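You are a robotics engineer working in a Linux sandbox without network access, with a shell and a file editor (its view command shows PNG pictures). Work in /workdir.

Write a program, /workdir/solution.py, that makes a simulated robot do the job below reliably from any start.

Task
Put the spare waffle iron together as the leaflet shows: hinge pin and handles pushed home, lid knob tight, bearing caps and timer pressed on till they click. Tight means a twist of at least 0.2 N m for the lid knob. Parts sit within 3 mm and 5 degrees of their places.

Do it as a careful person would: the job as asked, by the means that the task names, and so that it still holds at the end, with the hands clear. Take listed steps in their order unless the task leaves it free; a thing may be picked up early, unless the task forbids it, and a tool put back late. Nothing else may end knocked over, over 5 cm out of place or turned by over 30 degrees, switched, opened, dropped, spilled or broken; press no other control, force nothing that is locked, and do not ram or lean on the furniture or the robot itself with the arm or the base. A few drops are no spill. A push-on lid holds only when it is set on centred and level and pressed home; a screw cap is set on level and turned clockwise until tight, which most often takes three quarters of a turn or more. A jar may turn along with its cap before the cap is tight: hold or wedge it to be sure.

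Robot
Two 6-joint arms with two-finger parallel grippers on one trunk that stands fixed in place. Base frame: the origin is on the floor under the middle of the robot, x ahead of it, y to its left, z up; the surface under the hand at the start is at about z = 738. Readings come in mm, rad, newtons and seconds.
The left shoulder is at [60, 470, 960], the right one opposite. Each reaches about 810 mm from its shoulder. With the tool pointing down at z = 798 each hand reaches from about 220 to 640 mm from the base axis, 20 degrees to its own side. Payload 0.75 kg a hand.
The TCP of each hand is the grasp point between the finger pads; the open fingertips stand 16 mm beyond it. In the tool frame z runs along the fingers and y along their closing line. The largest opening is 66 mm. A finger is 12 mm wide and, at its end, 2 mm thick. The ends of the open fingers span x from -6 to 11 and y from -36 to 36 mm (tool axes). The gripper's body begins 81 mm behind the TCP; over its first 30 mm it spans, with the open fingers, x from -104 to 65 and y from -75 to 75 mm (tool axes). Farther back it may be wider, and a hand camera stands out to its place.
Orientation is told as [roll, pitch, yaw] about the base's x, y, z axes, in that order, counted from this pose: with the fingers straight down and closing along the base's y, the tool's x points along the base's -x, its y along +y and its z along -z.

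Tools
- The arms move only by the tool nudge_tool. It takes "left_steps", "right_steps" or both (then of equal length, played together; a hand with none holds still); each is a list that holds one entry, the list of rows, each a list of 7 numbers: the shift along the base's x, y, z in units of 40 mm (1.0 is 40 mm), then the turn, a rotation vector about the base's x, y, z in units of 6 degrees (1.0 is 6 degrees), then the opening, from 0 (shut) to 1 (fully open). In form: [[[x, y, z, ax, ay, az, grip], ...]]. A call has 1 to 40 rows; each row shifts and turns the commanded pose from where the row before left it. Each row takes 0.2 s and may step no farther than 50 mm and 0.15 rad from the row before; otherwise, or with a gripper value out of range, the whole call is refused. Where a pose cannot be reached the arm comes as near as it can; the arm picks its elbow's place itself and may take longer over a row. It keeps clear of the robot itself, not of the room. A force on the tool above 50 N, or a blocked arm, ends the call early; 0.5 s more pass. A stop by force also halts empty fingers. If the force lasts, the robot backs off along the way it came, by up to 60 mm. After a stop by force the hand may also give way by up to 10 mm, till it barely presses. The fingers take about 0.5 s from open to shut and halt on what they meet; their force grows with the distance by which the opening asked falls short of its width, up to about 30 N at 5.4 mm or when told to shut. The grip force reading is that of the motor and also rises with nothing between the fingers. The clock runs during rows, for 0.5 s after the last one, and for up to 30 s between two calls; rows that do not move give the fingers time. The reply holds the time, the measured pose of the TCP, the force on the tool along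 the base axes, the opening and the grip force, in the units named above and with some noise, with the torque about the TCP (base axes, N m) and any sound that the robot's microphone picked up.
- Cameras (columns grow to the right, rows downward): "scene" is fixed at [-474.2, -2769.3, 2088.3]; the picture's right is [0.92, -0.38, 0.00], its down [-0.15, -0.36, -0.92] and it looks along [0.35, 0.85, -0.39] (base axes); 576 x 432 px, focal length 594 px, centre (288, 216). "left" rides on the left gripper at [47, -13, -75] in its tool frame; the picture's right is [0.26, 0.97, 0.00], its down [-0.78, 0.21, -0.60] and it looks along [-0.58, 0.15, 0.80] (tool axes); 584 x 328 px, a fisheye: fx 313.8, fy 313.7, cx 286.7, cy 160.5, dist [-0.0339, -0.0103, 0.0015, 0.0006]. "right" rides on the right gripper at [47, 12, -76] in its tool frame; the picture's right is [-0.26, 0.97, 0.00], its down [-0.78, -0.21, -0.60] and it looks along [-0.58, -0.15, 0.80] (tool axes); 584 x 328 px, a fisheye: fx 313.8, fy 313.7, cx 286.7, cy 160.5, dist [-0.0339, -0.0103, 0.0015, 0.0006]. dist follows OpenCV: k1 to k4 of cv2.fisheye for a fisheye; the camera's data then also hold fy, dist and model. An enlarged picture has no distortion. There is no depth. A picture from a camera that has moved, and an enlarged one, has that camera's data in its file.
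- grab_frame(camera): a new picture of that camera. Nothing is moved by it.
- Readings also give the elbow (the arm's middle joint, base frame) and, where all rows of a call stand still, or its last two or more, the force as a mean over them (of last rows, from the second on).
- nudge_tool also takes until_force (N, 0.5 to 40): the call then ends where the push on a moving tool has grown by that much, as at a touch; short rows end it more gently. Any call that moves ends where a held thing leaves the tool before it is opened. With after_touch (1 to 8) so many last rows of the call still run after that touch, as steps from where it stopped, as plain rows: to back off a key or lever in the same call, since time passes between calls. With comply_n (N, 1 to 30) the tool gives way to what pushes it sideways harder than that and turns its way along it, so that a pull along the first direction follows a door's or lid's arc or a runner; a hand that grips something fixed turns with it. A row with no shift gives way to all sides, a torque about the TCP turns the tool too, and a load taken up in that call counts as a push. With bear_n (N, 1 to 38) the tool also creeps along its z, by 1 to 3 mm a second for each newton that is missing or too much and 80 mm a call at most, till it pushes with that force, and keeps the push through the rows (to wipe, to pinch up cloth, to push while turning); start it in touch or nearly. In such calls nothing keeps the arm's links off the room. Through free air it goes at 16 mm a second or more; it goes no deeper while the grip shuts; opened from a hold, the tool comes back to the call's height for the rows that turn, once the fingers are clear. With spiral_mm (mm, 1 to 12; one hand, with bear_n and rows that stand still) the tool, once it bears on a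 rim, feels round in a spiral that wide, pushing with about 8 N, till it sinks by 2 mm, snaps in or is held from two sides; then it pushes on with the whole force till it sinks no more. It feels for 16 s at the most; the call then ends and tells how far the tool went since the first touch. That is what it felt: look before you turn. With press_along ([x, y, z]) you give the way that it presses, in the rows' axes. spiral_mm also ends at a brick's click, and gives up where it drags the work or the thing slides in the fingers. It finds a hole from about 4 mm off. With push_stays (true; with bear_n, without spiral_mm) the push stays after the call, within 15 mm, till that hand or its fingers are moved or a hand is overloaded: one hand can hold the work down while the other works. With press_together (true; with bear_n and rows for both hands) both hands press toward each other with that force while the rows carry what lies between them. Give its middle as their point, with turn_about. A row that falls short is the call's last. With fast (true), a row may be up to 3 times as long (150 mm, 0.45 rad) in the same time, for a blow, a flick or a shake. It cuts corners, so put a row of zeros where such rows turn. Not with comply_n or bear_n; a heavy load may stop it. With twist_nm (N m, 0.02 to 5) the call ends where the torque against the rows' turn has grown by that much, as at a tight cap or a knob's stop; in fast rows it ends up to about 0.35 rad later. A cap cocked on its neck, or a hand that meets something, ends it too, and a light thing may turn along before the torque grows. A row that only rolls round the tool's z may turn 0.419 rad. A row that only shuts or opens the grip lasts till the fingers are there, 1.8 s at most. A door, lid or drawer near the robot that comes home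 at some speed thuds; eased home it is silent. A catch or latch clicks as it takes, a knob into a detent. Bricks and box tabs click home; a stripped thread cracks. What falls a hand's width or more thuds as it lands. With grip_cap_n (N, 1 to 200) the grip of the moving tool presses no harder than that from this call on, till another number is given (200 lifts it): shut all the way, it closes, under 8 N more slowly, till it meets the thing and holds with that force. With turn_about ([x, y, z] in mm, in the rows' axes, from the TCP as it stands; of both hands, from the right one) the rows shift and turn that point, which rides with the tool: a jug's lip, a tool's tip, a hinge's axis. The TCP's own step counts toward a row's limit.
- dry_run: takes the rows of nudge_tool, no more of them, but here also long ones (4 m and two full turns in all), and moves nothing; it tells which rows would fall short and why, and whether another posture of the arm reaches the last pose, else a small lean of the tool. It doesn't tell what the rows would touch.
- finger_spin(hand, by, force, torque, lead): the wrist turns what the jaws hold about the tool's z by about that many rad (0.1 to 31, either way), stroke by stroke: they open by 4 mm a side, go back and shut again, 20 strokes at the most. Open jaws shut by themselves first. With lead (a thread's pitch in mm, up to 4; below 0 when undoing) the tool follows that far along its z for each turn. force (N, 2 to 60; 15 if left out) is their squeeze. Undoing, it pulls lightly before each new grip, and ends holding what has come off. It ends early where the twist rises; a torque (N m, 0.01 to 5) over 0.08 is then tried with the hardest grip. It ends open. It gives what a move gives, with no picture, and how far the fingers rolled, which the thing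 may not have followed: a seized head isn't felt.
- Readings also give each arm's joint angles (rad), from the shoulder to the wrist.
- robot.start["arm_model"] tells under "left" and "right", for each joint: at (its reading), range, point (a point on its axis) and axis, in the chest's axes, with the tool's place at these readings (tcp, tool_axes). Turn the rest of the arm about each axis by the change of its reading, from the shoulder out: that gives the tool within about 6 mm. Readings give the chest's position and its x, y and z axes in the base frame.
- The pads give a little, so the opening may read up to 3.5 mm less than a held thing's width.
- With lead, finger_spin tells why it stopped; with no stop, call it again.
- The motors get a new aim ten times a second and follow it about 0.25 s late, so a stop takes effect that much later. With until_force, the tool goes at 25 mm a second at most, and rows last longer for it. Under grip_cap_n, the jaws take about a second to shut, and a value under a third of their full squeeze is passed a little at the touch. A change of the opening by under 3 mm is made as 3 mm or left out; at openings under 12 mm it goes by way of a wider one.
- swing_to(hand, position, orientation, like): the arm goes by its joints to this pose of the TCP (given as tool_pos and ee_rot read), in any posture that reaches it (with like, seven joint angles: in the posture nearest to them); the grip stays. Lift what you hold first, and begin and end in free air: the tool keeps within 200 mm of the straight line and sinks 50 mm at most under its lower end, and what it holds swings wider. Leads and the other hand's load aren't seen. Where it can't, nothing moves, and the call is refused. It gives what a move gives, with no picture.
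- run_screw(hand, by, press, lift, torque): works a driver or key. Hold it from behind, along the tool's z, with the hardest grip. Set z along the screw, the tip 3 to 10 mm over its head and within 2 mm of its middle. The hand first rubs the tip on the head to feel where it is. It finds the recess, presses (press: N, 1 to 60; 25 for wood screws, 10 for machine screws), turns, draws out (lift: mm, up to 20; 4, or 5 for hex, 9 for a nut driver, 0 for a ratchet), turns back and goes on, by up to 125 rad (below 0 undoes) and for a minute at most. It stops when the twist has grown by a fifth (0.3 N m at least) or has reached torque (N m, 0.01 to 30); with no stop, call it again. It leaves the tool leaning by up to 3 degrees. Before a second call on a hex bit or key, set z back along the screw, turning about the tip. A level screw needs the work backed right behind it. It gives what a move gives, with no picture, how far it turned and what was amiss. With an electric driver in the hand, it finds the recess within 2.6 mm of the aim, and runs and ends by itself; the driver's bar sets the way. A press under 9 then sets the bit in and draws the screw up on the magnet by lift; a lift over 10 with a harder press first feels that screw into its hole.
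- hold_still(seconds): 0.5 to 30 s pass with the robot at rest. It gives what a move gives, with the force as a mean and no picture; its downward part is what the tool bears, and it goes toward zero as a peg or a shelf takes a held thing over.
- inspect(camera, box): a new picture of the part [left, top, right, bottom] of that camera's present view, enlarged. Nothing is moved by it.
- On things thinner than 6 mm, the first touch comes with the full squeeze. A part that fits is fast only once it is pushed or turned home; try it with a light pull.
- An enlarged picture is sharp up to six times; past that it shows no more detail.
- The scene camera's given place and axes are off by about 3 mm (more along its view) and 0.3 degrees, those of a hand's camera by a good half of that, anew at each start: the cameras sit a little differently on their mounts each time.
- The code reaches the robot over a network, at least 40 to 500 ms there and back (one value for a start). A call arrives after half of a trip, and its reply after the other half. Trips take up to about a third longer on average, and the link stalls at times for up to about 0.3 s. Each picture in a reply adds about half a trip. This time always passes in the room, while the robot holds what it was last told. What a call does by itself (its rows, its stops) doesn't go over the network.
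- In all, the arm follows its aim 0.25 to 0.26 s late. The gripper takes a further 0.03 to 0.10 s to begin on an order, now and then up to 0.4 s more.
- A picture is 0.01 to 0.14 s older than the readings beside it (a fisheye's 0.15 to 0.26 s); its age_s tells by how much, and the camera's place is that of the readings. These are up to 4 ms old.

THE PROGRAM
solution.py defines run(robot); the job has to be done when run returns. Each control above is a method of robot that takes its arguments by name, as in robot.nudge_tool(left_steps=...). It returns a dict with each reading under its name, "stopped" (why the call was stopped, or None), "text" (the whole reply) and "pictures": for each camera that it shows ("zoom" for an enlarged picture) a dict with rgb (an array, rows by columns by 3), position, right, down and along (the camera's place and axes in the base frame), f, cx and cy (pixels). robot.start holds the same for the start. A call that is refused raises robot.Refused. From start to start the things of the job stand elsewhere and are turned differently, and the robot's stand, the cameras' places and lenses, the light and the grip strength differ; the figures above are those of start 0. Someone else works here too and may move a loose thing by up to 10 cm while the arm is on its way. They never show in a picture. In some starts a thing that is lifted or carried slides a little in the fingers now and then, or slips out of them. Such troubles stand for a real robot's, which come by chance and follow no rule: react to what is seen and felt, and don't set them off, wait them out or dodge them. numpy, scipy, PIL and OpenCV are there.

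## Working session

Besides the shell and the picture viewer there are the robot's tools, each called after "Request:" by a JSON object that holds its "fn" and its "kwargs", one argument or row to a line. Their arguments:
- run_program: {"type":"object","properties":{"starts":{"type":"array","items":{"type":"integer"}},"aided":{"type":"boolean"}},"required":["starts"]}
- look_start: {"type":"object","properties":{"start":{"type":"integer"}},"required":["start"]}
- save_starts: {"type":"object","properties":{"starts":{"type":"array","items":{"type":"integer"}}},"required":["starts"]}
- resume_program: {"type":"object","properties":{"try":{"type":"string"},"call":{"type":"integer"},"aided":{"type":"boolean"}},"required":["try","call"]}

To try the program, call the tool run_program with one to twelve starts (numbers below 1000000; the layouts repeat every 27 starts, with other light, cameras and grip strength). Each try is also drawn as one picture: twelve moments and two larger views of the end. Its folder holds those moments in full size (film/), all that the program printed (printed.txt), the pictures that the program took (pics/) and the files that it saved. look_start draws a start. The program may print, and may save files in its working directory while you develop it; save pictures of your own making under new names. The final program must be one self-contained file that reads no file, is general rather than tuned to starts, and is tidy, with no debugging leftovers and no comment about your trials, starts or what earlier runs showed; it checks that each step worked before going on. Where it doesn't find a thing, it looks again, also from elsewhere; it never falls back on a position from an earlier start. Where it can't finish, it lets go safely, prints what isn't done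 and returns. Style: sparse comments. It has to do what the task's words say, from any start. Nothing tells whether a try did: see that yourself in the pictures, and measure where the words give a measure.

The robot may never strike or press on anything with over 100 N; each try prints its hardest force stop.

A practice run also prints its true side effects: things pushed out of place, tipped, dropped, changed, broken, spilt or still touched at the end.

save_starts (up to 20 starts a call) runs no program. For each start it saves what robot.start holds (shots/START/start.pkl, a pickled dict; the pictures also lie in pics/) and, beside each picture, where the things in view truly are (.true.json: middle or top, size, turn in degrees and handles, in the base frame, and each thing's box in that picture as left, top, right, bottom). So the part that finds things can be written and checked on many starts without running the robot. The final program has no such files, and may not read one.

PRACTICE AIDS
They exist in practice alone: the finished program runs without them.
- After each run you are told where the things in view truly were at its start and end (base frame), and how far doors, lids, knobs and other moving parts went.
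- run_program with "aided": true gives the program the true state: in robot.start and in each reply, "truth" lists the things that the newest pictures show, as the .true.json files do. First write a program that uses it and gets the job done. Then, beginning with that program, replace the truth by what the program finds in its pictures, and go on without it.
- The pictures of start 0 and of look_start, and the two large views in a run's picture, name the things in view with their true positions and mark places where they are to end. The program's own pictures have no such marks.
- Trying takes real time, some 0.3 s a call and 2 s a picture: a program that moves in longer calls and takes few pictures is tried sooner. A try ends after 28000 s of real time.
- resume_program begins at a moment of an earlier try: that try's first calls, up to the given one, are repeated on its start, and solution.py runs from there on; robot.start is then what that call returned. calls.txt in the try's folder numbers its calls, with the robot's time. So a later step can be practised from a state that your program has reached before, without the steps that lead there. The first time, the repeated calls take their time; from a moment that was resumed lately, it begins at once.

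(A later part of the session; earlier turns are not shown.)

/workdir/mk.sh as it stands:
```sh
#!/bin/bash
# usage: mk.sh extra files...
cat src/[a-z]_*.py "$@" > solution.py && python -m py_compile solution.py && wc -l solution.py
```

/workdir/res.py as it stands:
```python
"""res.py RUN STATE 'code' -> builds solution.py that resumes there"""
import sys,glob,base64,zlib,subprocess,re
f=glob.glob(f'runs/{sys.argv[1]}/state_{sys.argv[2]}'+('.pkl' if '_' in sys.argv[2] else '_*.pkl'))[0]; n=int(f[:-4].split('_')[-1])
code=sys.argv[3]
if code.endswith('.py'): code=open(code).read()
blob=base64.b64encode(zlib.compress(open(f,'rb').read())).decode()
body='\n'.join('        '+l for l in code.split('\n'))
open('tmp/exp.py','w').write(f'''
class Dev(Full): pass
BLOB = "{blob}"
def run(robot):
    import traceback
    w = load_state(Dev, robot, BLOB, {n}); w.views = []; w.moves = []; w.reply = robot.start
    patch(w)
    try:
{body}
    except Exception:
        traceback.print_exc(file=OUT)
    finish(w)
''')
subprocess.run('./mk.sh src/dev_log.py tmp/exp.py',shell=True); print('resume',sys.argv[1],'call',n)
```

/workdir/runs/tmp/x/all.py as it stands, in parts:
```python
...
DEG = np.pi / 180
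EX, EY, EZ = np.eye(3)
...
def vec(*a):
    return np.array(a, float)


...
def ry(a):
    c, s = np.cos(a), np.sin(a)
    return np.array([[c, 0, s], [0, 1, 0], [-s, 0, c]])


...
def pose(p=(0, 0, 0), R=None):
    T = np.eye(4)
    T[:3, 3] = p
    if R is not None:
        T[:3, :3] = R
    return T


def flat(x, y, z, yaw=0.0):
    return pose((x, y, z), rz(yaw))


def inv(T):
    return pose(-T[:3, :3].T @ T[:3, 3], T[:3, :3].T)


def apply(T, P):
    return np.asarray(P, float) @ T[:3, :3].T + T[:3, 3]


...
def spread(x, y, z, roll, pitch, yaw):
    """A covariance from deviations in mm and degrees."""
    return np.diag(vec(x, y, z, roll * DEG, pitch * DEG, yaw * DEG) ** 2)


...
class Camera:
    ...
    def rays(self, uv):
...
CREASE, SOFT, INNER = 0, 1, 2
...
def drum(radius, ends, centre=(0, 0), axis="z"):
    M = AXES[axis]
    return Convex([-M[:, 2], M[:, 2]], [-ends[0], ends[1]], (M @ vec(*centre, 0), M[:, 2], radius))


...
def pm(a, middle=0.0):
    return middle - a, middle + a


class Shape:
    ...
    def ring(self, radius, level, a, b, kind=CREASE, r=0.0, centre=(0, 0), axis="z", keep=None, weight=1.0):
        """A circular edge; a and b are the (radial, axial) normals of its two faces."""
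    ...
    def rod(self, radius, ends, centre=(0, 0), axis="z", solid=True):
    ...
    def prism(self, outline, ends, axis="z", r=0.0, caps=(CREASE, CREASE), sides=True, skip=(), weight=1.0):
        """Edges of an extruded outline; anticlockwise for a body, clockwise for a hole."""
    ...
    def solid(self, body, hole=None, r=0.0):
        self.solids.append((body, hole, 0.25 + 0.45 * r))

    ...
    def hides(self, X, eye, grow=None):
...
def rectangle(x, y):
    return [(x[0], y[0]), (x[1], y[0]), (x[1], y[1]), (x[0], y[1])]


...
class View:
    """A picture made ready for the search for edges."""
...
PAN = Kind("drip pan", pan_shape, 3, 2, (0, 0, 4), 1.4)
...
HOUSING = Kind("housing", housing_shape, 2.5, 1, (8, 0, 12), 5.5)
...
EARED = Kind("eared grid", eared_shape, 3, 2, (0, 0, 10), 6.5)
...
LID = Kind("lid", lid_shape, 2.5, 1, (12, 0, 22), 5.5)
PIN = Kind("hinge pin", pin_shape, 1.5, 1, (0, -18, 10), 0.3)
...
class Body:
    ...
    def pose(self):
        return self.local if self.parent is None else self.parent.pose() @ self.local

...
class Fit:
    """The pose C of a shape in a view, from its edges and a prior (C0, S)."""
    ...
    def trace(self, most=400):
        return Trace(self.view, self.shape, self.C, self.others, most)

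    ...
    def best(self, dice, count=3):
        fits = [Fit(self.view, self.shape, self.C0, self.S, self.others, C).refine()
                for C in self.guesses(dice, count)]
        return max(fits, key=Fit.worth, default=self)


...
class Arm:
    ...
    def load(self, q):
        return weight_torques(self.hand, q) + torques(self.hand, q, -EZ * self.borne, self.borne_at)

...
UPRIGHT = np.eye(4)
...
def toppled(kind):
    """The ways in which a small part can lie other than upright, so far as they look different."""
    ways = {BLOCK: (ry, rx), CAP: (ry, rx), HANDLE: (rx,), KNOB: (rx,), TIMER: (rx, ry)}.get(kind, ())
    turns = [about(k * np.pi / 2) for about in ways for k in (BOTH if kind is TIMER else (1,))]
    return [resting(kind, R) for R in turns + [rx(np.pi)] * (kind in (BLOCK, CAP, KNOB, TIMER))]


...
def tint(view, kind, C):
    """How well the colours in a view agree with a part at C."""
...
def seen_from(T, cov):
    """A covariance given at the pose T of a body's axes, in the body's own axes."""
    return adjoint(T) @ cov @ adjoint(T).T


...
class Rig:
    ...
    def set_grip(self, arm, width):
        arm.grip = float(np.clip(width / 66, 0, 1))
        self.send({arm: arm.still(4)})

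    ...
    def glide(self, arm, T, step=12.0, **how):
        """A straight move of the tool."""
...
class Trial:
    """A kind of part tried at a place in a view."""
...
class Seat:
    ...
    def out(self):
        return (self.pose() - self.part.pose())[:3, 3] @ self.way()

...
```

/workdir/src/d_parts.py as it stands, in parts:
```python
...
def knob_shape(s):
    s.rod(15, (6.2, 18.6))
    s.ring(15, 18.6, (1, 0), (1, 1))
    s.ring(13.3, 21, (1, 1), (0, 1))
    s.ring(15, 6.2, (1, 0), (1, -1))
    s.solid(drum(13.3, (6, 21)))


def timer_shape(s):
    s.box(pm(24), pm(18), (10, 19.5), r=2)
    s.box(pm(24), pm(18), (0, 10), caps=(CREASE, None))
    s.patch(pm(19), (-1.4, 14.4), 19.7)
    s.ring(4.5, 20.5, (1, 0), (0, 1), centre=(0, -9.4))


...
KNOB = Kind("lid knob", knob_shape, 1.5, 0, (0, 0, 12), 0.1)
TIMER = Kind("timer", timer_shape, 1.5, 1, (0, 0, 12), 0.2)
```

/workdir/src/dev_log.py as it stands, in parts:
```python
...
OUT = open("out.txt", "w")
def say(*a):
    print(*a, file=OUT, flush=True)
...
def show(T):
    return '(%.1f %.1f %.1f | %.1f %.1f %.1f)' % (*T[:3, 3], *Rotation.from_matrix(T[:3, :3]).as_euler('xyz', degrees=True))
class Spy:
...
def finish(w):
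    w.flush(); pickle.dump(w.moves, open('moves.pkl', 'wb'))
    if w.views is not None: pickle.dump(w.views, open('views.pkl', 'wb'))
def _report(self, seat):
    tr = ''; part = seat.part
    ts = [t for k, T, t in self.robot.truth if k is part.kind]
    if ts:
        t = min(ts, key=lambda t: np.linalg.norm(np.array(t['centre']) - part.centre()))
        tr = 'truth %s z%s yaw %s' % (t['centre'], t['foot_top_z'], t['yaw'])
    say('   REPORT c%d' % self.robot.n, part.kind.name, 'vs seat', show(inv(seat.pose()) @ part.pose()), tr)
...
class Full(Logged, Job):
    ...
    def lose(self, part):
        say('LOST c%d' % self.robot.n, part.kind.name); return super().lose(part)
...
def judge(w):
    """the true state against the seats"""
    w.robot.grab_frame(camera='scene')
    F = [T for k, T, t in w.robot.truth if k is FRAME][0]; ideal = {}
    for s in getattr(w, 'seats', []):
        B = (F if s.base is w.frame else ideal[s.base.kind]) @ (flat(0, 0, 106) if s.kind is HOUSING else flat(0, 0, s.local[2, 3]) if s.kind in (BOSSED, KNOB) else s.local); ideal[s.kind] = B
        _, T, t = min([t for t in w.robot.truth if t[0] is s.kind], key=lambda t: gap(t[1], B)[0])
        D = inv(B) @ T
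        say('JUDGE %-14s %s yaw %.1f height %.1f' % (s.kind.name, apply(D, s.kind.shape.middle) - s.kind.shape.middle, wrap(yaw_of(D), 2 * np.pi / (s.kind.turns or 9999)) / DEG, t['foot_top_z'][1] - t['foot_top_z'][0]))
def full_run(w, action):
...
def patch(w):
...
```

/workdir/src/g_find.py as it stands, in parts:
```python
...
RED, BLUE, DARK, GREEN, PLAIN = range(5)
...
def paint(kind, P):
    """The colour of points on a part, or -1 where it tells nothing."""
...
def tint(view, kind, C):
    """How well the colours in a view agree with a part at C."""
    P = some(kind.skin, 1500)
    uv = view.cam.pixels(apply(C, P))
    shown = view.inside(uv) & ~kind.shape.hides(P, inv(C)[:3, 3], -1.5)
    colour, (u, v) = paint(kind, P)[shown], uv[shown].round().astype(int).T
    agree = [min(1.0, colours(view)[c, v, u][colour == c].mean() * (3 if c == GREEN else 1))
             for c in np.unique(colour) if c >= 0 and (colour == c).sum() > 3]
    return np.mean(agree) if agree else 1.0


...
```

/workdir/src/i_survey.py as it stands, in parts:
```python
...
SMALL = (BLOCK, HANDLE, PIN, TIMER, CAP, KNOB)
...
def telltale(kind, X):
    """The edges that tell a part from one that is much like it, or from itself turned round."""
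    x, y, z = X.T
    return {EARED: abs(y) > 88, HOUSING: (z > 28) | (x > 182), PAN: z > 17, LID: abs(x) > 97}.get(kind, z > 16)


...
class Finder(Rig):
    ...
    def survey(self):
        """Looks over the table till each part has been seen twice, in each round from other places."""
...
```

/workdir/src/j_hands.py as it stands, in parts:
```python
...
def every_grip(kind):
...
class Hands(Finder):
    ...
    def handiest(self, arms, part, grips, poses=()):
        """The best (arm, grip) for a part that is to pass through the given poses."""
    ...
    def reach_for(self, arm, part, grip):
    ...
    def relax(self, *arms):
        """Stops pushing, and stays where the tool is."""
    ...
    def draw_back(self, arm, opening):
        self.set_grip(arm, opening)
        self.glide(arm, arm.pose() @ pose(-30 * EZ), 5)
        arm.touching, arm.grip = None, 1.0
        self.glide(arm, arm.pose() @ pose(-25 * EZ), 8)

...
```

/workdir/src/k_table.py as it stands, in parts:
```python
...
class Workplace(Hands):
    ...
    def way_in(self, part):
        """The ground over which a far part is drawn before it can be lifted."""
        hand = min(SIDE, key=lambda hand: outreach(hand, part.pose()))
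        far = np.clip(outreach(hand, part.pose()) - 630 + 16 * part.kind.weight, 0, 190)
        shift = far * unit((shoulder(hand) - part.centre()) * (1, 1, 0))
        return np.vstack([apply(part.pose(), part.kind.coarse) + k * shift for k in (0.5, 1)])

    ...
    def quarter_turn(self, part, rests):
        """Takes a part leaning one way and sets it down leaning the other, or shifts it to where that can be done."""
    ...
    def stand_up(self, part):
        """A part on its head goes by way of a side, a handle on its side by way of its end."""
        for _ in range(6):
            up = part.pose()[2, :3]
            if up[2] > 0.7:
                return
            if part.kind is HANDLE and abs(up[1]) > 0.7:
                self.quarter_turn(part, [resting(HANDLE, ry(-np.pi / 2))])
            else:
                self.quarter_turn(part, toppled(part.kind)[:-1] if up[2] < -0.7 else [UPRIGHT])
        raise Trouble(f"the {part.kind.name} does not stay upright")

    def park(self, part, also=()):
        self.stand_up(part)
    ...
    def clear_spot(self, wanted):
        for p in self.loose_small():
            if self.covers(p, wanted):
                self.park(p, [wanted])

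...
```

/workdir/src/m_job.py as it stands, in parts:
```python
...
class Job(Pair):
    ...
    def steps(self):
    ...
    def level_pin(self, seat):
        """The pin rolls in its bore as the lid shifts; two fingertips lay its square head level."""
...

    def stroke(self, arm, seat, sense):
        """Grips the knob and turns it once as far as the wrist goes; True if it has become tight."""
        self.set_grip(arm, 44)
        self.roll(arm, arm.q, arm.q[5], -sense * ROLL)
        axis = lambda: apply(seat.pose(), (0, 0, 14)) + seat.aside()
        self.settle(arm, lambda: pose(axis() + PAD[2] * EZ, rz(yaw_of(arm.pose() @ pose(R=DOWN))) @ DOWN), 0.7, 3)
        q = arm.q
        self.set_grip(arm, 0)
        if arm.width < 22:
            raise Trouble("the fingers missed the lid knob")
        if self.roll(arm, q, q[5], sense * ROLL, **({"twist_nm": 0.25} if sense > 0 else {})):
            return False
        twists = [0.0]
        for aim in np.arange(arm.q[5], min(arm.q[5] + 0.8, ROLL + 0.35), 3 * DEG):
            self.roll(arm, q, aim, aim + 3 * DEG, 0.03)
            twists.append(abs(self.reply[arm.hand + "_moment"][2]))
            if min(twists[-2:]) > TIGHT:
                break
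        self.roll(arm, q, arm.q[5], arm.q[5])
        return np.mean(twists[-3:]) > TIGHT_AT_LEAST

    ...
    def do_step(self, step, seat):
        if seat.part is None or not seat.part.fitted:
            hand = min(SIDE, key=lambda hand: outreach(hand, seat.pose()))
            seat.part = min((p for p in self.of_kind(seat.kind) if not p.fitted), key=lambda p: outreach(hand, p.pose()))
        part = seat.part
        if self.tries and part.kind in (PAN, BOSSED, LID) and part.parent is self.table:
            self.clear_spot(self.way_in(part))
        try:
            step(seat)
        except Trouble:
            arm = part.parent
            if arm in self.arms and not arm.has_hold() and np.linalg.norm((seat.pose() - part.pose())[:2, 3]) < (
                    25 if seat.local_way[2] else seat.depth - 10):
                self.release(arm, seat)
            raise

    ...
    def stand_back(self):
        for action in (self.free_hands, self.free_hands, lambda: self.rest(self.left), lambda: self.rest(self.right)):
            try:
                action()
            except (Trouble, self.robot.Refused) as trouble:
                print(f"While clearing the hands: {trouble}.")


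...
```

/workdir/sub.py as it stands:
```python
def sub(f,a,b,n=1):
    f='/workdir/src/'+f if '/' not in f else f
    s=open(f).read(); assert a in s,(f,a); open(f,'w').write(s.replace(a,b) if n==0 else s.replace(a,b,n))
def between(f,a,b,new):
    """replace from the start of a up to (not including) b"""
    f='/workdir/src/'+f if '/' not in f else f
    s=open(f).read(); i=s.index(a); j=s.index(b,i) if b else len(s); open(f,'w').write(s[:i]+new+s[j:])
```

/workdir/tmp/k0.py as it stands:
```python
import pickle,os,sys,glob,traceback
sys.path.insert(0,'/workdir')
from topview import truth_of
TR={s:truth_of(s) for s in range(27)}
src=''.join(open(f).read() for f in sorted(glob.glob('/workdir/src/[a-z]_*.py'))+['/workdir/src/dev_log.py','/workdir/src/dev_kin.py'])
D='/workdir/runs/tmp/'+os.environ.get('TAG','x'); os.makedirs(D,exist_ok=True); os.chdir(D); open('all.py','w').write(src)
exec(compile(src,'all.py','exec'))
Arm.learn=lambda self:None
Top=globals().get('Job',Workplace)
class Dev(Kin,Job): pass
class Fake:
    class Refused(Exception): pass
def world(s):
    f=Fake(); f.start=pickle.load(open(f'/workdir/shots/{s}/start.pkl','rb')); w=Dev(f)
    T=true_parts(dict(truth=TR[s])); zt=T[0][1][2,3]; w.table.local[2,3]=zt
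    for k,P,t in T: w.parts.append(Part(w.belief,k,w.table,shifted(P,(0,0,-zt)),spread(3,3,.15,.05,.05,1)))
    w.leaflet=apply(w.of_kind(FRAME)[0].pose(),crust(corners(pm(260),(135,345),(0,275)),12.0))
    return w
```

```bash
cd /workdir && cat src/b_shape.py | sed -n 60,182p; sed -n '/^class View/,/def edge_maps/p' src/*.py; ls runs/047_start9/pics | sed -n '100,104p'; ls runs/047_start9/pics | wc -l; grep -n "" runs/047_start9/calls.txt | sed -n '158,163p' | cut -c1-200
```

```text
        self.rows.append(np.hstack([np.broadcast_to(np.asarray(v, float), (n, 3)) for v in (P, D, A, B)]
                                   + [np.tile([kind, r, weight], (n, 1))]))

    def count(self, length):
        return max(2, int(length / self.step))

    def line(self, p, q, a, b, kind=CREASE, r=0.0, weight=1.0):
        p, q, a, b = vec(*p), vec(*q), unit(a), unit(b)
        n = self.count(np.linalg.norm(q - p))
        P = p + np.outer((np.arange(n) + 1) / (n + 1), q - p) - r * (a + b) / (1 + a @ b)
        self.add(P, unit(q - p), a, b, kind, r, weight)

    def ring(self, radius, level, a, b, kind=CREASE, r=0.0, centre=(0, 0), axis="z", keep=None, weight=1.0):
        """A circular edge; a and b are the (radial, axial) normals of its two faces."""
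        a, b, M = unit(a), unit(b), AXES[axis]
        n = max(20, self.count(2 * np.pi * radius))
        t = np.arange(n) * 2 * np.pi / n
        out = np.stack([np.cos(t), np.sin(t), 0 * t], 1)
        inset = r * (a + b) / (1 + a @ b)
        P = (out * (radius - inset[0]) + vec(*centre, level - inset[1])) @ M.T
        D, A, B = np.cross(EZ, out) @ M.T, (out * a[0] + EZ * a[1]) @ M.T, (out * b[0] + EZ * b[1]) @ M.T
        k = np.ones(n, bool) if keep is None else keep(out @ M.T)
        self.add(P[k], D[k], A[k], B[k], kind, r, weight)

    def rod(self, radius, ends, centre=(0, 0), axis="z", solid=True):
        M = AXES[axis]
        n = self.count(ends[1] - ends[0])
        P = np.array([M @ vec(*centre, h) for h in np.linspace(*ends, n + 2)[1:-1]])
        sides = [M[:, 0], M[:, 1], -M[:, 0], -M[:, 1]]
        for i in range(4):
            self.add(P, M[:, 2], sides[i], sides[i - 1], SOFT, radius, 1.0)
        if solid:
            self.solid(drum(radius, ends, centre, axis))

    def prism(self, outline, ends, axis="z", r=0.0, caps=(CREASE, CREASE), sides=True, skip=(), weight=1.0):
        """Edges of an extruded outline; anticlockwise for a body, clockwise for a hole."""
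        M, outline = AXES[axis], np.array(outline, float)
        along = np.roll(outline, -1, 0) - outline
        normals = [M @ unit((d[1], -d[0], 0)) for d in along]
        for i, p in enumerate(outline):
            if i not in skip:
                for level, sign, kind in zip(ends, (-1, 1), caps):
                    if kind is not None:
                        face = M[:, 2] * (-sign if kind == INNER else sign)
                        self.line(M @ vec(*p, level), M @ vec(*(p + along[i]), level), normals[i], face, kind,
                                  r if kind != INNER else 0, weight)
            if sides and i not in skip and (i - 1) % len(outline) not in skip:
                convex = along[i - 1][0] * along[i][1] - along[i - 1][1] * along[i][0] > 0
                self.line(M @ vec(*p, ends[0]), M @ vec(*p, ends[1]), normals[i - 1], normals[i],
                          CREASE if convex else INNER, r if convex else 0, weight)

    def box(self, x, y, z, solid=True, **how):
        self.prism(rectangle(x, y), z, **how)
        if solid:
            self.solid(cuboid(x, y, z), r=how.get("r", 0.0))

    def patch(self, x, y, z, weight=1.0):
        corners = rectangle(x, y)
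        for i in range(4):
            self.line((*corners[i - 1], z), (*corners[i], z), EZ, EZ, INNER, weight=weight)

    def solid(self, body, hole=None, r=0.0):
        self.solids.append((body, hole, 0.25 + 0.45 * r))

    def done(self):
        E = np.vstack(self.rows)
        self.P, self.D, self.A, self.B = E[:, 0:3], E[:, 3:6], E[:, 6:9], E[:, 9:12]
        self.kind, self.r, self.weight = E[:, 12:].T
        self.middle = (self.P.min(0) + self.P.max(0)) / 2
        self.size = np.linalg.norm(self.P - self.middle, axis=1).max()
        return self

    def skin(self, step):
        """Points all over the surface."""
        found = [self.P]
        for M in AXES.values():
            low, high = (self.P @ M).min(0) - 3, (self.P @ M).max(0) + 3
            u, v = np.meshgrid(np.arange(low[0], high[0], step), np.arange(low[1], high[1], step))
            P = np.stack([u.ravel(), v.ravel(), np.zeros(u.size)], 1) @ M.T
            V = np.tile(M[:, 2], (len(P), 1))
            for body, hole, _ in self.solids:
                near, far = body.span(P, V, 0)
                first, last = (far, far) if hole is None else hole.span(P, V, 0)
                first, last = np.where(first < last, [first, last], far)
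                for a, b in ((near, np.minimum(first, far)), (np.maximum(last, near), far)):
                    found += [(P + t[:, None] * V)[a < b - 0.01] for t in (a, b)]
        return thinned(np.vstack(found), step)

    def facing(self, eye):
        """Places of the edge samples as seen from eye, which of them face it, and which are outline."""
        v = eye - self.P
        v /= np.linalg.norm(v, axis=1, keepdims=True)
        a, b = (self.A * v).sum(1), (self.B * v).sum(1)
        outline = (a > 0) != (b > 0)
        n = np.where(outline[:, None], self.A * np.abs(b)[:, None] + self.B * np.abs(a)[:, None], self.A + self.B)
        X = self.P + n * (self.r / np.maximum(np.linalg.norm(n, axis=1), 1e-9))[:, None]
        seen = np.where(self.kind == CREASE, (a > 0) | (b > 0),
                        np.where(self.kind == SOFT, outline, (a > 0.05) & (b > 0.05)))
        return X, seen, outline

    def hides(self, X, eye, grow=None):
        V = eye - X
        length = np.linalg.norm(V, axis=1)
        V = V / length[:, None]
        hidden = np.zeros(len(X), bool)
        for body, hole, slack in self.solids:
            g = -slack if grow is None else grow
            near, far = body.span(X, V, g)
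            near, far = np.maximum(near, 0), np.minimum(far, length)
            hit = near < far
            if hole is not None and hit.any():
                first, last = hole.span(X, V, -g)
                hit &= (near < first) | (far > last)
            hidden |= hit
        return hidden


def thinned(P, step):
    return P[np.unique(np.round(P / step), axis=0, return_index=True)[1]]


def rectangle(x, y):
    return [(x[0], y[0]), (x[1], y[0]), (x[1], y[1]), (x[0], y[1])]
class View:
    """A picture made ready for the search for edges."""

    def __init__(self, pic):
        self.cam = Camera(pic)
        self.rgb = self.cam.rgb
        self.size = vec(*self.rgb.shape[1::-1])
        self.img = cv2.GaussianBlur(((self.rgb.astype(np.float32) + 6) / 256) ** 0.8 * 256, (0, 0), 0.8)
        self.free = np.ones(self.rgb.shape[:2], bool)
        grey = self.img.mean(2)
        grain = np.abs(cv2.Laplacian(grey, -1))[self.rgb.max(2) < 250]
        self.floor = max(0.5, 0.9 * float(np.median(grain))) if grain.size else 0.5
        self.maps = {}

    def inside(self, uv):
        ok = ((uv > 2) & (uv < self.size - 3)).all(-1)
        at = np.where(ok[..., None], uv + 0.5, 0).astype(int)
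        return ok & self.free[at[..., 1], at[..., 0]]

    def edge_maps(self, spread):
165_zoom.png
166_zoom.json
166_zoom.png
167_zoom.json
167_zoom.png
170
158:158 360.0 s nudge_tool
159:159 360.4 s grab_frame
160:160 362.2 s inspect
161:161 365.8 s nudge_tool
162:162 366.1 s grab_frame
163:163 369.4 s nudge_tool
```

```bash
cd /workdir && cat > tmp/p.py <<'E'
from sub import *
sub('d_parts.py','''    s.solid(drum(13.3, (6, 21)))
''','''    s.solid(drum(13.3, (6, 21)))
    s.rod(8.8, (0, 6))
    s.ring(8.8, 0, (1, 0), (0, -1))
    s.ring(5, 0, (-1, 0), (0, -1), weight=2)
''')
sub('d_parts.py','''    s.patch(pm(19), (-1.4, 14.4), 19.7)
''','''    s.prism(rectangle(pm(18), pm(12))[::-1], (0, 10), caps=(CREASE, None), sides=False)
    s.patch(pm(19), (-1.4, 14.4), 19.7)
''')
E
PYTHONPATH=. python tmp/p.py
cat > tmp/pc.py <<'E'
exec(open('/workdir/tmp/k0.py').read())
import json
def pic_of(run, call):
    L = open(f'/workdir/runs/{run}/calls.txt').read().split('\n')[:call]
    n = sum(l.split()[3] in ('grab_frame', 'inspect') for l in L if len(l.split()) > 3)
    f = glob.glob(f'/workdir/runs/{run}/pics/{n:03d}_*.png')[0]
    d = json.load(open(f[:-3] + 'json')); d['rgb'] = cv2.imread(f)[..., ::-1].copy(); return d
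def eye_of(d): return pose(vec(*d['position']), np.array([d['right'], d['down'], d['along']]).T)
def hypos(d, kind, uv, zt):
    view = View(d); E = eye_of(d); ray = E[:3, :3] @ view.cam.T[:3, :3].T @ view.cam.rays(uv)
    at = E[:3, 3] + ray * (zt + 14 - E[2, 3]) / ray[2]; dice = np.random.RandomState(0); out = []
    for n, rest in enumerate([UPRIGHT] + toppled(kind)):
        for yaw in (np.arange(0, 360, 20) if kind.turns or abs(rest[2, 2]) < .5 else [0]):
            local = flat(*at[:2], zt, yaw * DEG) @ rest
            S = seen_from(pose(kind.shape.middle, local[:3, :3].T), spread(3, 3, 4, 1.5, 1.5, 7))
            f = Fit(view, kind.shape, inv(E) @ local, S).best(dice); t = Trial(kind, local, f, 0.58)
            out.append((t.rank, n, yaw, t, f))
    return view, sorted(out, key=lambda o: -o[0])
def draw(view, f):
    im = view.rgb.copy()
    for u in f.trace().uv: cv2.circle(im, tuple(np.round(u * 8).astype(int)), 4, (0, 255, 0), -1, cv2.LINE_AA, 3)
    c = f.trace().uv.mean(0).astype(int); c = np.clip(c, 130, view.size - 130).astype(int)
    return cv2.resize(im[c[1]-130:c[1]+130, c[0]-130:c[0]+130, ::-1], (400, 400), interpolation=cv2.INTER_CUBIC)
E
cat > tmp/k29.py <<'E'
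exec(open('/workdir/tmp/pc.py').read())
ims = []
for s, call, kind, uv, zt in [(9,160,KNOB,(.52,.55),736),(5,248,KNOB,(.5,.5),746),(23,97,KNOB,(.5,.5),737),(7,101,KNOB,(.5,.5),737),(23,476,TIMER,(.49,.55),737),(23,523,TIMER,(.58,.59),737),(7,94,KNOB,(.5,.5),737),(23,499,TIMER,(.47,.24),737)]:
    d = pic_of(f'047_start{s}', call); view, out = hypos(d, kind, np.multiply(uv, d['rgb'].shape[1::-1]), zt)
    print(s, call, kind.name, *['[%d %d r%.2f m%.2f t%.2f%s]' % (n, yaw, r, f.match, tint(view, kind, f.C), ' G' * bool(t.good)) for r, n, yaw, t, f in out[:5]])
    ims.append(draw(view, out[0][4]))
cv2.imwrite('/workdir/tmp/a.png', np.vstack([np.hstack(ims[:4]), np.hstack(ims[4:])]))
E
rm -f tmp/a.png; python tmp/k29.py
```

```text
Traceback (most recent call last):
  File "/workdir/tmp/k29.py", line 4, in <module>
    d = pic_of(f'047_start{s}', call); view, out = hypos(d, kind, np.multiply(uv, d['rgb'].shape[1::-1]), zt)
  File "<string>", line 6, in pic_of
IndexError: list index out of range
```

View /workdir/tmp/a.png

```text
The path /workdir/tmp/a.png does not exist. Please provide a valid path.
```

```bash
cd /workdir && ls runs/047_start9/pics | grep -v json | tr '\n' ' ' | cut -c1-1400; echo; head -160 runs/047_start9/calls.txt | awk '{print $4}' | sort | uniq -c; grep -nE "inspect|grab" runs/047_start9/calls.txt | awk '{printf "%s ", $1}' | sed 's/:[0-9]*//g' | cut -c1-400
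```

```text
000_left.png 000_right.png 000_scene.png 008_zoom.png 010_zoom.png 013_zoom.png 015_zoom.png 018_right.png 020_right.png 023_right.png 026_right.png 030_left.png 032_left.png 035_left.png 037_left.png 042_right.png 045_right.png 056_right.png 060_right.png 075_right.png 078_right.png 088_right.png 092_right.png 105_right.png 110_right.png 118_right.png 122_right.png 134_right.png 136_right.png 137_zoom.png 139_zoom.png 140_zoom.png 142_right.png 143_zoom.png 144_zoom.png 145_zoom.png 146_zoom.png 150_left.png 151_zoom.png 152_zoom.png 153_zoom.png 154_zoom.png 156_left.png 157_zoom.png 159_zoom.png 160_zoom.png 161_zoom.png 162_zoom.png 164_left.png 165_zoom.png 166_zoom.png 167_zoom.png 168_zoom.png 169_zoom.png 170_zoom.png 171_zoom.png 174_left.png 175_zoom.png 176_zoom.png 177_zoom.png 179_left.png 180_zoom.png 182_left.png 183_zoom.png 184_zoom.png 185_zoom.png 186_zoom.png 190_right.png 191_zoom.png 193_right.png 197_left.png 206_left.png 210_left.png 223_left.png 226_left.png 234_left.png 237_left.png 251_left.png 253_left.png 254_zoom.png 257_left.png 260_left.png 268_left.png 270_left.png 282_left.png 

     30 grab_frame
     36 inspect
     92 nudge_tool
      2 swing_to
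6 8 10 12 14 16 18 20 23 25 27 29 32 34 43 46 58 60 69 72 84 87 94 97 108 110 111 112 113 115 116 117 118 119 122 123 124 125 126 128 129 130 131 132 133 135 136 137 138 139 140 141 142 144 145 146 147 149 150 152 153 154 155 156 159 160 162 165 174 177 189 192 199 202 215 217 218 220 223 230 232 244 
```

```bash
cd /workdir && sed -i "s|f = glob.glob(f'/workdir/runs/{run}/pics/{n:03d}_\*.png')\[0\]|f = sorted(glob.glob(f'/workdir/runs/{run}/pics/*.png'), key=lambda f: int(os.path.basename(f).split('_')[0]))[n + 2]|" tmp/pc.py; rm -f tmp/a.png; python tmp/k29.py
```

```text
9 160 lid knob [2 0 r0.75 m0.75 t0.71 G] [0 0 r0.73 m0.67 t0.63 G] [1 80 r0.52 m0.51 t0.61] [1 60 r0.51 m0.50 t0.61] [1 300 r0.46 m0.51 t0.57]
5 248 lid knob [2 0 r0.90 m0.83 t0.91 G] [0 0 r0.71 m0.71 t0.90 G] [1 220 r0.44 m0.51 t0.89] [1 120 r0.44 m0.53 t0.99] [1 140 r0.44 m0.51 t0.95]
23 97 lid knob [1 300 r0.32 m0.51 t0.59] [1 280 r0.17 m0.34 t0.52] [1 0 r0.14 m0.37 t0.61] [1 160 r0.14 m0.28 t0.46] [1 260 r0.09 m0.31 t0.41]
7 101 lid knob [1 40 r0.86 m0.82 t0.95 G] [1 20 r0.85 m0.82 t0.94 G] [1 220 r0.66 m0.62 t0.77 G] [1 200 r0.46 m0.49 t0.79] [1 60 r0.43 m0.47 t0.89]
23 476 timer [3 120 r0.59 m0.77 t0.21] [4 300 r0.59 m0.77 t0.21] [3 100 r0.57 m0.77 t0.21] [4 280 r0.45 m0.70 t0.21] [3 300 r0.38 m0.61 t0.20]
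23 523 timer [1 200 r0.63 m0.57 t0.53] [2 20 r0.62 m0.56 t0.52] [4 300 r0.49 m0.63 t0.30] [5 320 r0.42 m0.51 t0.36] [5 140 r0.41 m0.51 t0.36]
7 94 lid knob [1 260 r-0.18 m0.42 t0.00] [1 160 r-0.23 m0.32 t0.00] [1 180 r-0.25 m0.31 t0.00] [1 200 r-0.25 m0.30 t0.00] [2 0 r-0.27 m0.31 t0.00]
23 499 timer [3 120 r0.66 m0.79 t0.24] [4 300 r0.66 m0.79 t0.24] [4 280 r0.64 m0.79 t0.24] [3 100 r0.64 m0.78 t0.24] [4 320 r0.51 m0.76 t0.24]
```

View /workdir/tmp/a.png

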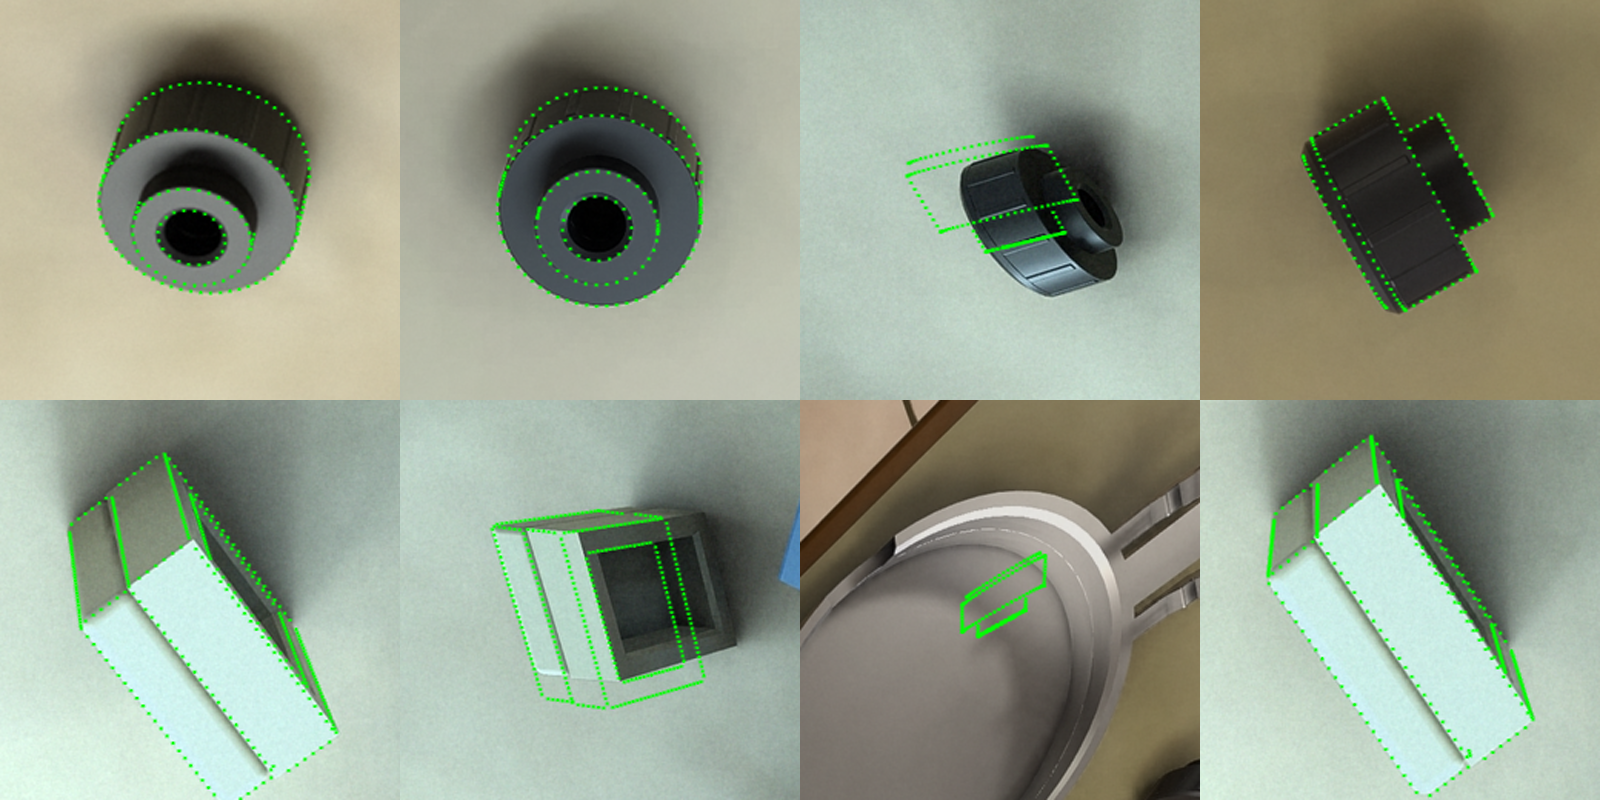

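```bash
cd /workdir && cat > tmp/p.py <<'E'
from sub import *
sub('i_survey.py','''    return {EARED: abs(y) > 88, HOUSING: (z > 28) | (x > 182), PAN: z > 17, LID: abs(x) > 97}.get(kind, z > 16)''',
'''    return {EARED: abs(y) > 88, HOUSING: (z > 28) | (x > 182), PAN: z > 17, LID: abs(x) > 97,
            KNOB: (z > 16) | (z < 1)}.get(kind, z > 16)''')
sub('g_find.py','''    colour, (u, v) = paint(kind, P)[shown]''','''    shown &= (paint(kind, P) != PLAIN) | ~kind.shape.hides(P, 5000 * (view.arm.eye.pose() @ C)[2, :3], 0.5 - 1.0)
    colour, (u, v) = paint(kind, P)[shown]''')
sub('g_find.py','''    shown &= (paint(kind, P) != PLAIN) | ~kind.shape.hides(P, 5000 * (view.arm.eye.pose() @ C)[2, :3], 0.5 - 1.0)
''','''    height = apply(view.arm.eye.pose() @ C, P)[:, 2]
    shown &= (paint(kind, P) != PLAIN) | (height > height.max() - 4)
''')
sub('k_table.py','''                self.quarter_turn(part, toppled(part.kind)[:-1] if up[2] < -0.7 else [UPRIGHT])
''','''                self.quarter_turn(part, toppled(part.kind)[:-1] if up[2] < -0.7 else [UPRIGHT])
            if part.pose()[2, 2] > 0.7:
                self.find_anew(part)
''')
open('src/i_survey.py','a').write('''
    def find_anew(self, part):
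        """Forgets how a part lies, as it may have been mistaken for itself turned over or round."""
        self.lose(part)
        self.survey()
''')
sub('m_job.py','''            self.clear_spot(self.way_in(part))
''','''            self.clear_spot(self.way_in(part))
        if self.tries in (2, 4) and part.kind in SMALL and part.parent is self.table:
            self.find_anew(part)
''')
sub('dev_kin.py','''    def stroke(''','''    def find_anew(self, part): pass
    def stroke(''')
E
PYTHONPATH=. python tmp/p.py; cat > tmp/e.py <<'E'
w.steps(); seat = [s for s in w.seats if s.kind is PIN][0]; pin = seat.part; arm = w.right
def truth():
    w.robot.grab_frame(camera='scene'); say('TRUTH', [(t['tilt'], t['foot_top_z']) for k, T, t in w.robot.truth if k is PIN], 'est', show(inv(seat.pose()) @ pin.pose()))
truth(); w.level_pin(seat); truth()
for a in (22, -8, 30, -18):
    _, grip = w.handiest([arm], pin, [g for g in every_grip(PIN) if g.T[2, 2] < -0.9])
    w.reach_for(arm, pin, grip); w.set_grip(arm, 0)
    w.glide(arm, pin.pose() @ pose(10 * EZ, ry(a * DEG)) @ pose(-10 * EZ) @ grip.T, 4); w.relax(arm); w.draw_back(arm, 40)
    say('ROLLED', a); truth(); w.level_pin(seat); truth()
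E
python res.py 046_start13 s14_1155 tmp/e.py
```

```text
3685 solution.py
resume 046_start13 call 1155
```

Request:
{"fn": "resume_program", "kwargs": {
  "try": "046_start13",
  "call": 1155,
  "aided": true
}}

```text
start 13: the simulator could not run this start; take another
```

```bash
cd /workdir; ls runs | tail -3; ls runs/046_start3 | grep s14; ls runs/046_start15 | grep s14
```

```text
047_start9
048_start13
tmp
state_s14_1161.pkl
state_s14_1182.pkl
state_s14_1184.pkl
state_s14_1186.pkl
state_s14_1221.pkl
state_s14_1224.pkl
state_s14_1226.pkl
state_s14_1245.pkl
```

```bash
cd /workdir && ls runs/048_start13; cat > exp17.py <<'E'

def run(robot):
    import traceback
    w = Full(Spy(robot)); w.moves = []
    full_run(w, w.work)
    if w.done < 14 or w.robot.n > 1330: return
    try:
        seat = [s for s in w.seats if s.kind is PIN][0]; pin = seat.part; arm = w.right
        def truth():
            say('TRUTH', [(t['tilt'], t['foot_top_z']) for k, T, t in w.robot.truth if k is PIN], 'est', show(inv(seat.pose()) @ pin.pose()))
        truth()
        a = (22, -12, 30, -20)[w.robot.n % 4]
        _, grip = w.handiest([arm], pin, [g for g in every_grip(PIN) if g.T[2, 2] < -0.9])
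        w.reach_for(arm, pin, grip); w.set_grip(arm, 0)
        w.glide(arm, pin.pose() @ pose(10 * EZ, ry(a * DEG)) @ pose(-10 * EZ) @ grip.T, 4); w.relax(arm); w.draw_back(arm, 40)
        say('ROLLED', a); w.level_pin(seat); truth(); w.stand_back()
    except Exception:
        traceback.print_exc(file=OUT)
    finish(w)
E
cat > tmp/p.py <<'E'
from sub import *
sub('dev_log.py',"""yaw %.1f height %.1f' % (s.kind.name, apply(D, s.kind.shape.middle) - s.kind.shape.middle,""","""yaw %.1f height %.1f tilt %d' % (s.kind.name, apply(D, s.kind.shape.middle) - s.kind.shape.middle,""")
sub('dev_log.py',"""t['foot_top_z'][1] - t['foot_top_z'][0]))""","""t['foot_top_z'][1] - t['foot_top_z'][0], t['tilt']))""")
sub('dev_log.py',"""tr = 'truth %s z%s yaw %s' % (t['centre'], t['foot_top_z'], t['yaw'])""","""tr = 'truth %s z%s yaw %s tilt %s' % (t['centre'], t['foot_top_z'], t['yaw'], t['tilt'])""")
E
PYTHONPATH=. python tmp/p.py; ./mk.sh src/dev_log.py exp17.py; cat kin2.sh; timeout 500 ./kin2.sh "[16,20]" "[21,25]" 2>&1 | cut -c1-260 | tail -12
```

```text
out.txt
printed.txt
solution.py
3683 solution.py
#!/bin/bash
# kin2.sh "list A" "list B"
cd /workdir
OMP_NUM_THREADS=1 OPENBLAS_NUM_THREADS=1 TAG=a python kin.py "$1" a > tmp/kin_a.txt 2>&1 &
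OMP_NUM_THREADS=1 OPENBLAS_NUM_THREADS=1 TAG=b python kin.py "$2" a > tmp/kin_b.txt 2>&1; wait
cat tmp/kin_a.txt tmp/kin_b.txt
python - <<'PY'
import re
for tag in 'ab':
    for b in open(f'/workdir/runs/tmp/{tag}/out.txt').read().split('START ')[1:]:
        if 'TROUBLE' in b: print(b.split()[0], ' '.join(re.findall(r', in (\w+)',b)), '|', b[:b.index('TROUBLE')].strip().split('\n')[-1][:80])
PY
 mv hou   both housi [421. 281.] -125 0.9 (-116, 20, 32, 9.9) (232, 20, 14, 10.4)   both eared [391. 143.] -54 3.0 (-64, 30, 17, 11.0) (0, 30, 5, 10.3)   trouble bossed grid the bossed grid is too far out to be lifted
16 15 ok calls 700 pics 208 cpu 66 [ 378.05 -130.  ]
 mv lid mv hou mv hou   both housi [432. 271.] -130 0.9 (-116, 10, 32, 10.2) (232, 20, 14, 10.5)   both eared [390. 197.] -44 3.1 (-64, 30, 18, 10.6) (0, 30, 6, 11.0)20 15 ok calls 740 pics 218 cpu 75 [ 349.21 -125.79]
 mv hou   both housi [420. 277.] -127 1.0 (-116, 20, 32, 9.8) (232, 20, 13, 10.4)   both eared [396. 139.] -56 3.0 (-64, 40, 18, 10.4) (0, 30, 5, 10.4)   trouble bossed grid the bossed grid is too far out to be lifted
21 15 ok calls 714 pics 213 cpu 80 [ 355.67 -135.39]
 mv hou   both housi [440. 258.] -130 1.0 (-116, 20, 32, 10.0) (232, 20, 14, 10.3)   both eared [406. 149.] -52 2.9 (-64, 40, 18, 10.6) (0, 30, 6, 10.5)   trouble bossed grid the bossed grid is too far out to be lifted
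25 15 ok calls 702 pics 210 cpu 65 [ 392.74 -130.  ]
16 attempt do_step do_step fit_bossed reach_across take take lift slide_nearer |      put r 624 tilt 40 effort 11.7
21 attempt do_step do_step fit_bossed reach_across take take lift slide_nearer |      put r 561 tilt 30 effort 10.7
25 attempt do_step do_step fit_bossed reach_across take take lift slide_nearer |      put r 624 tilt 40 effort 11.8
```

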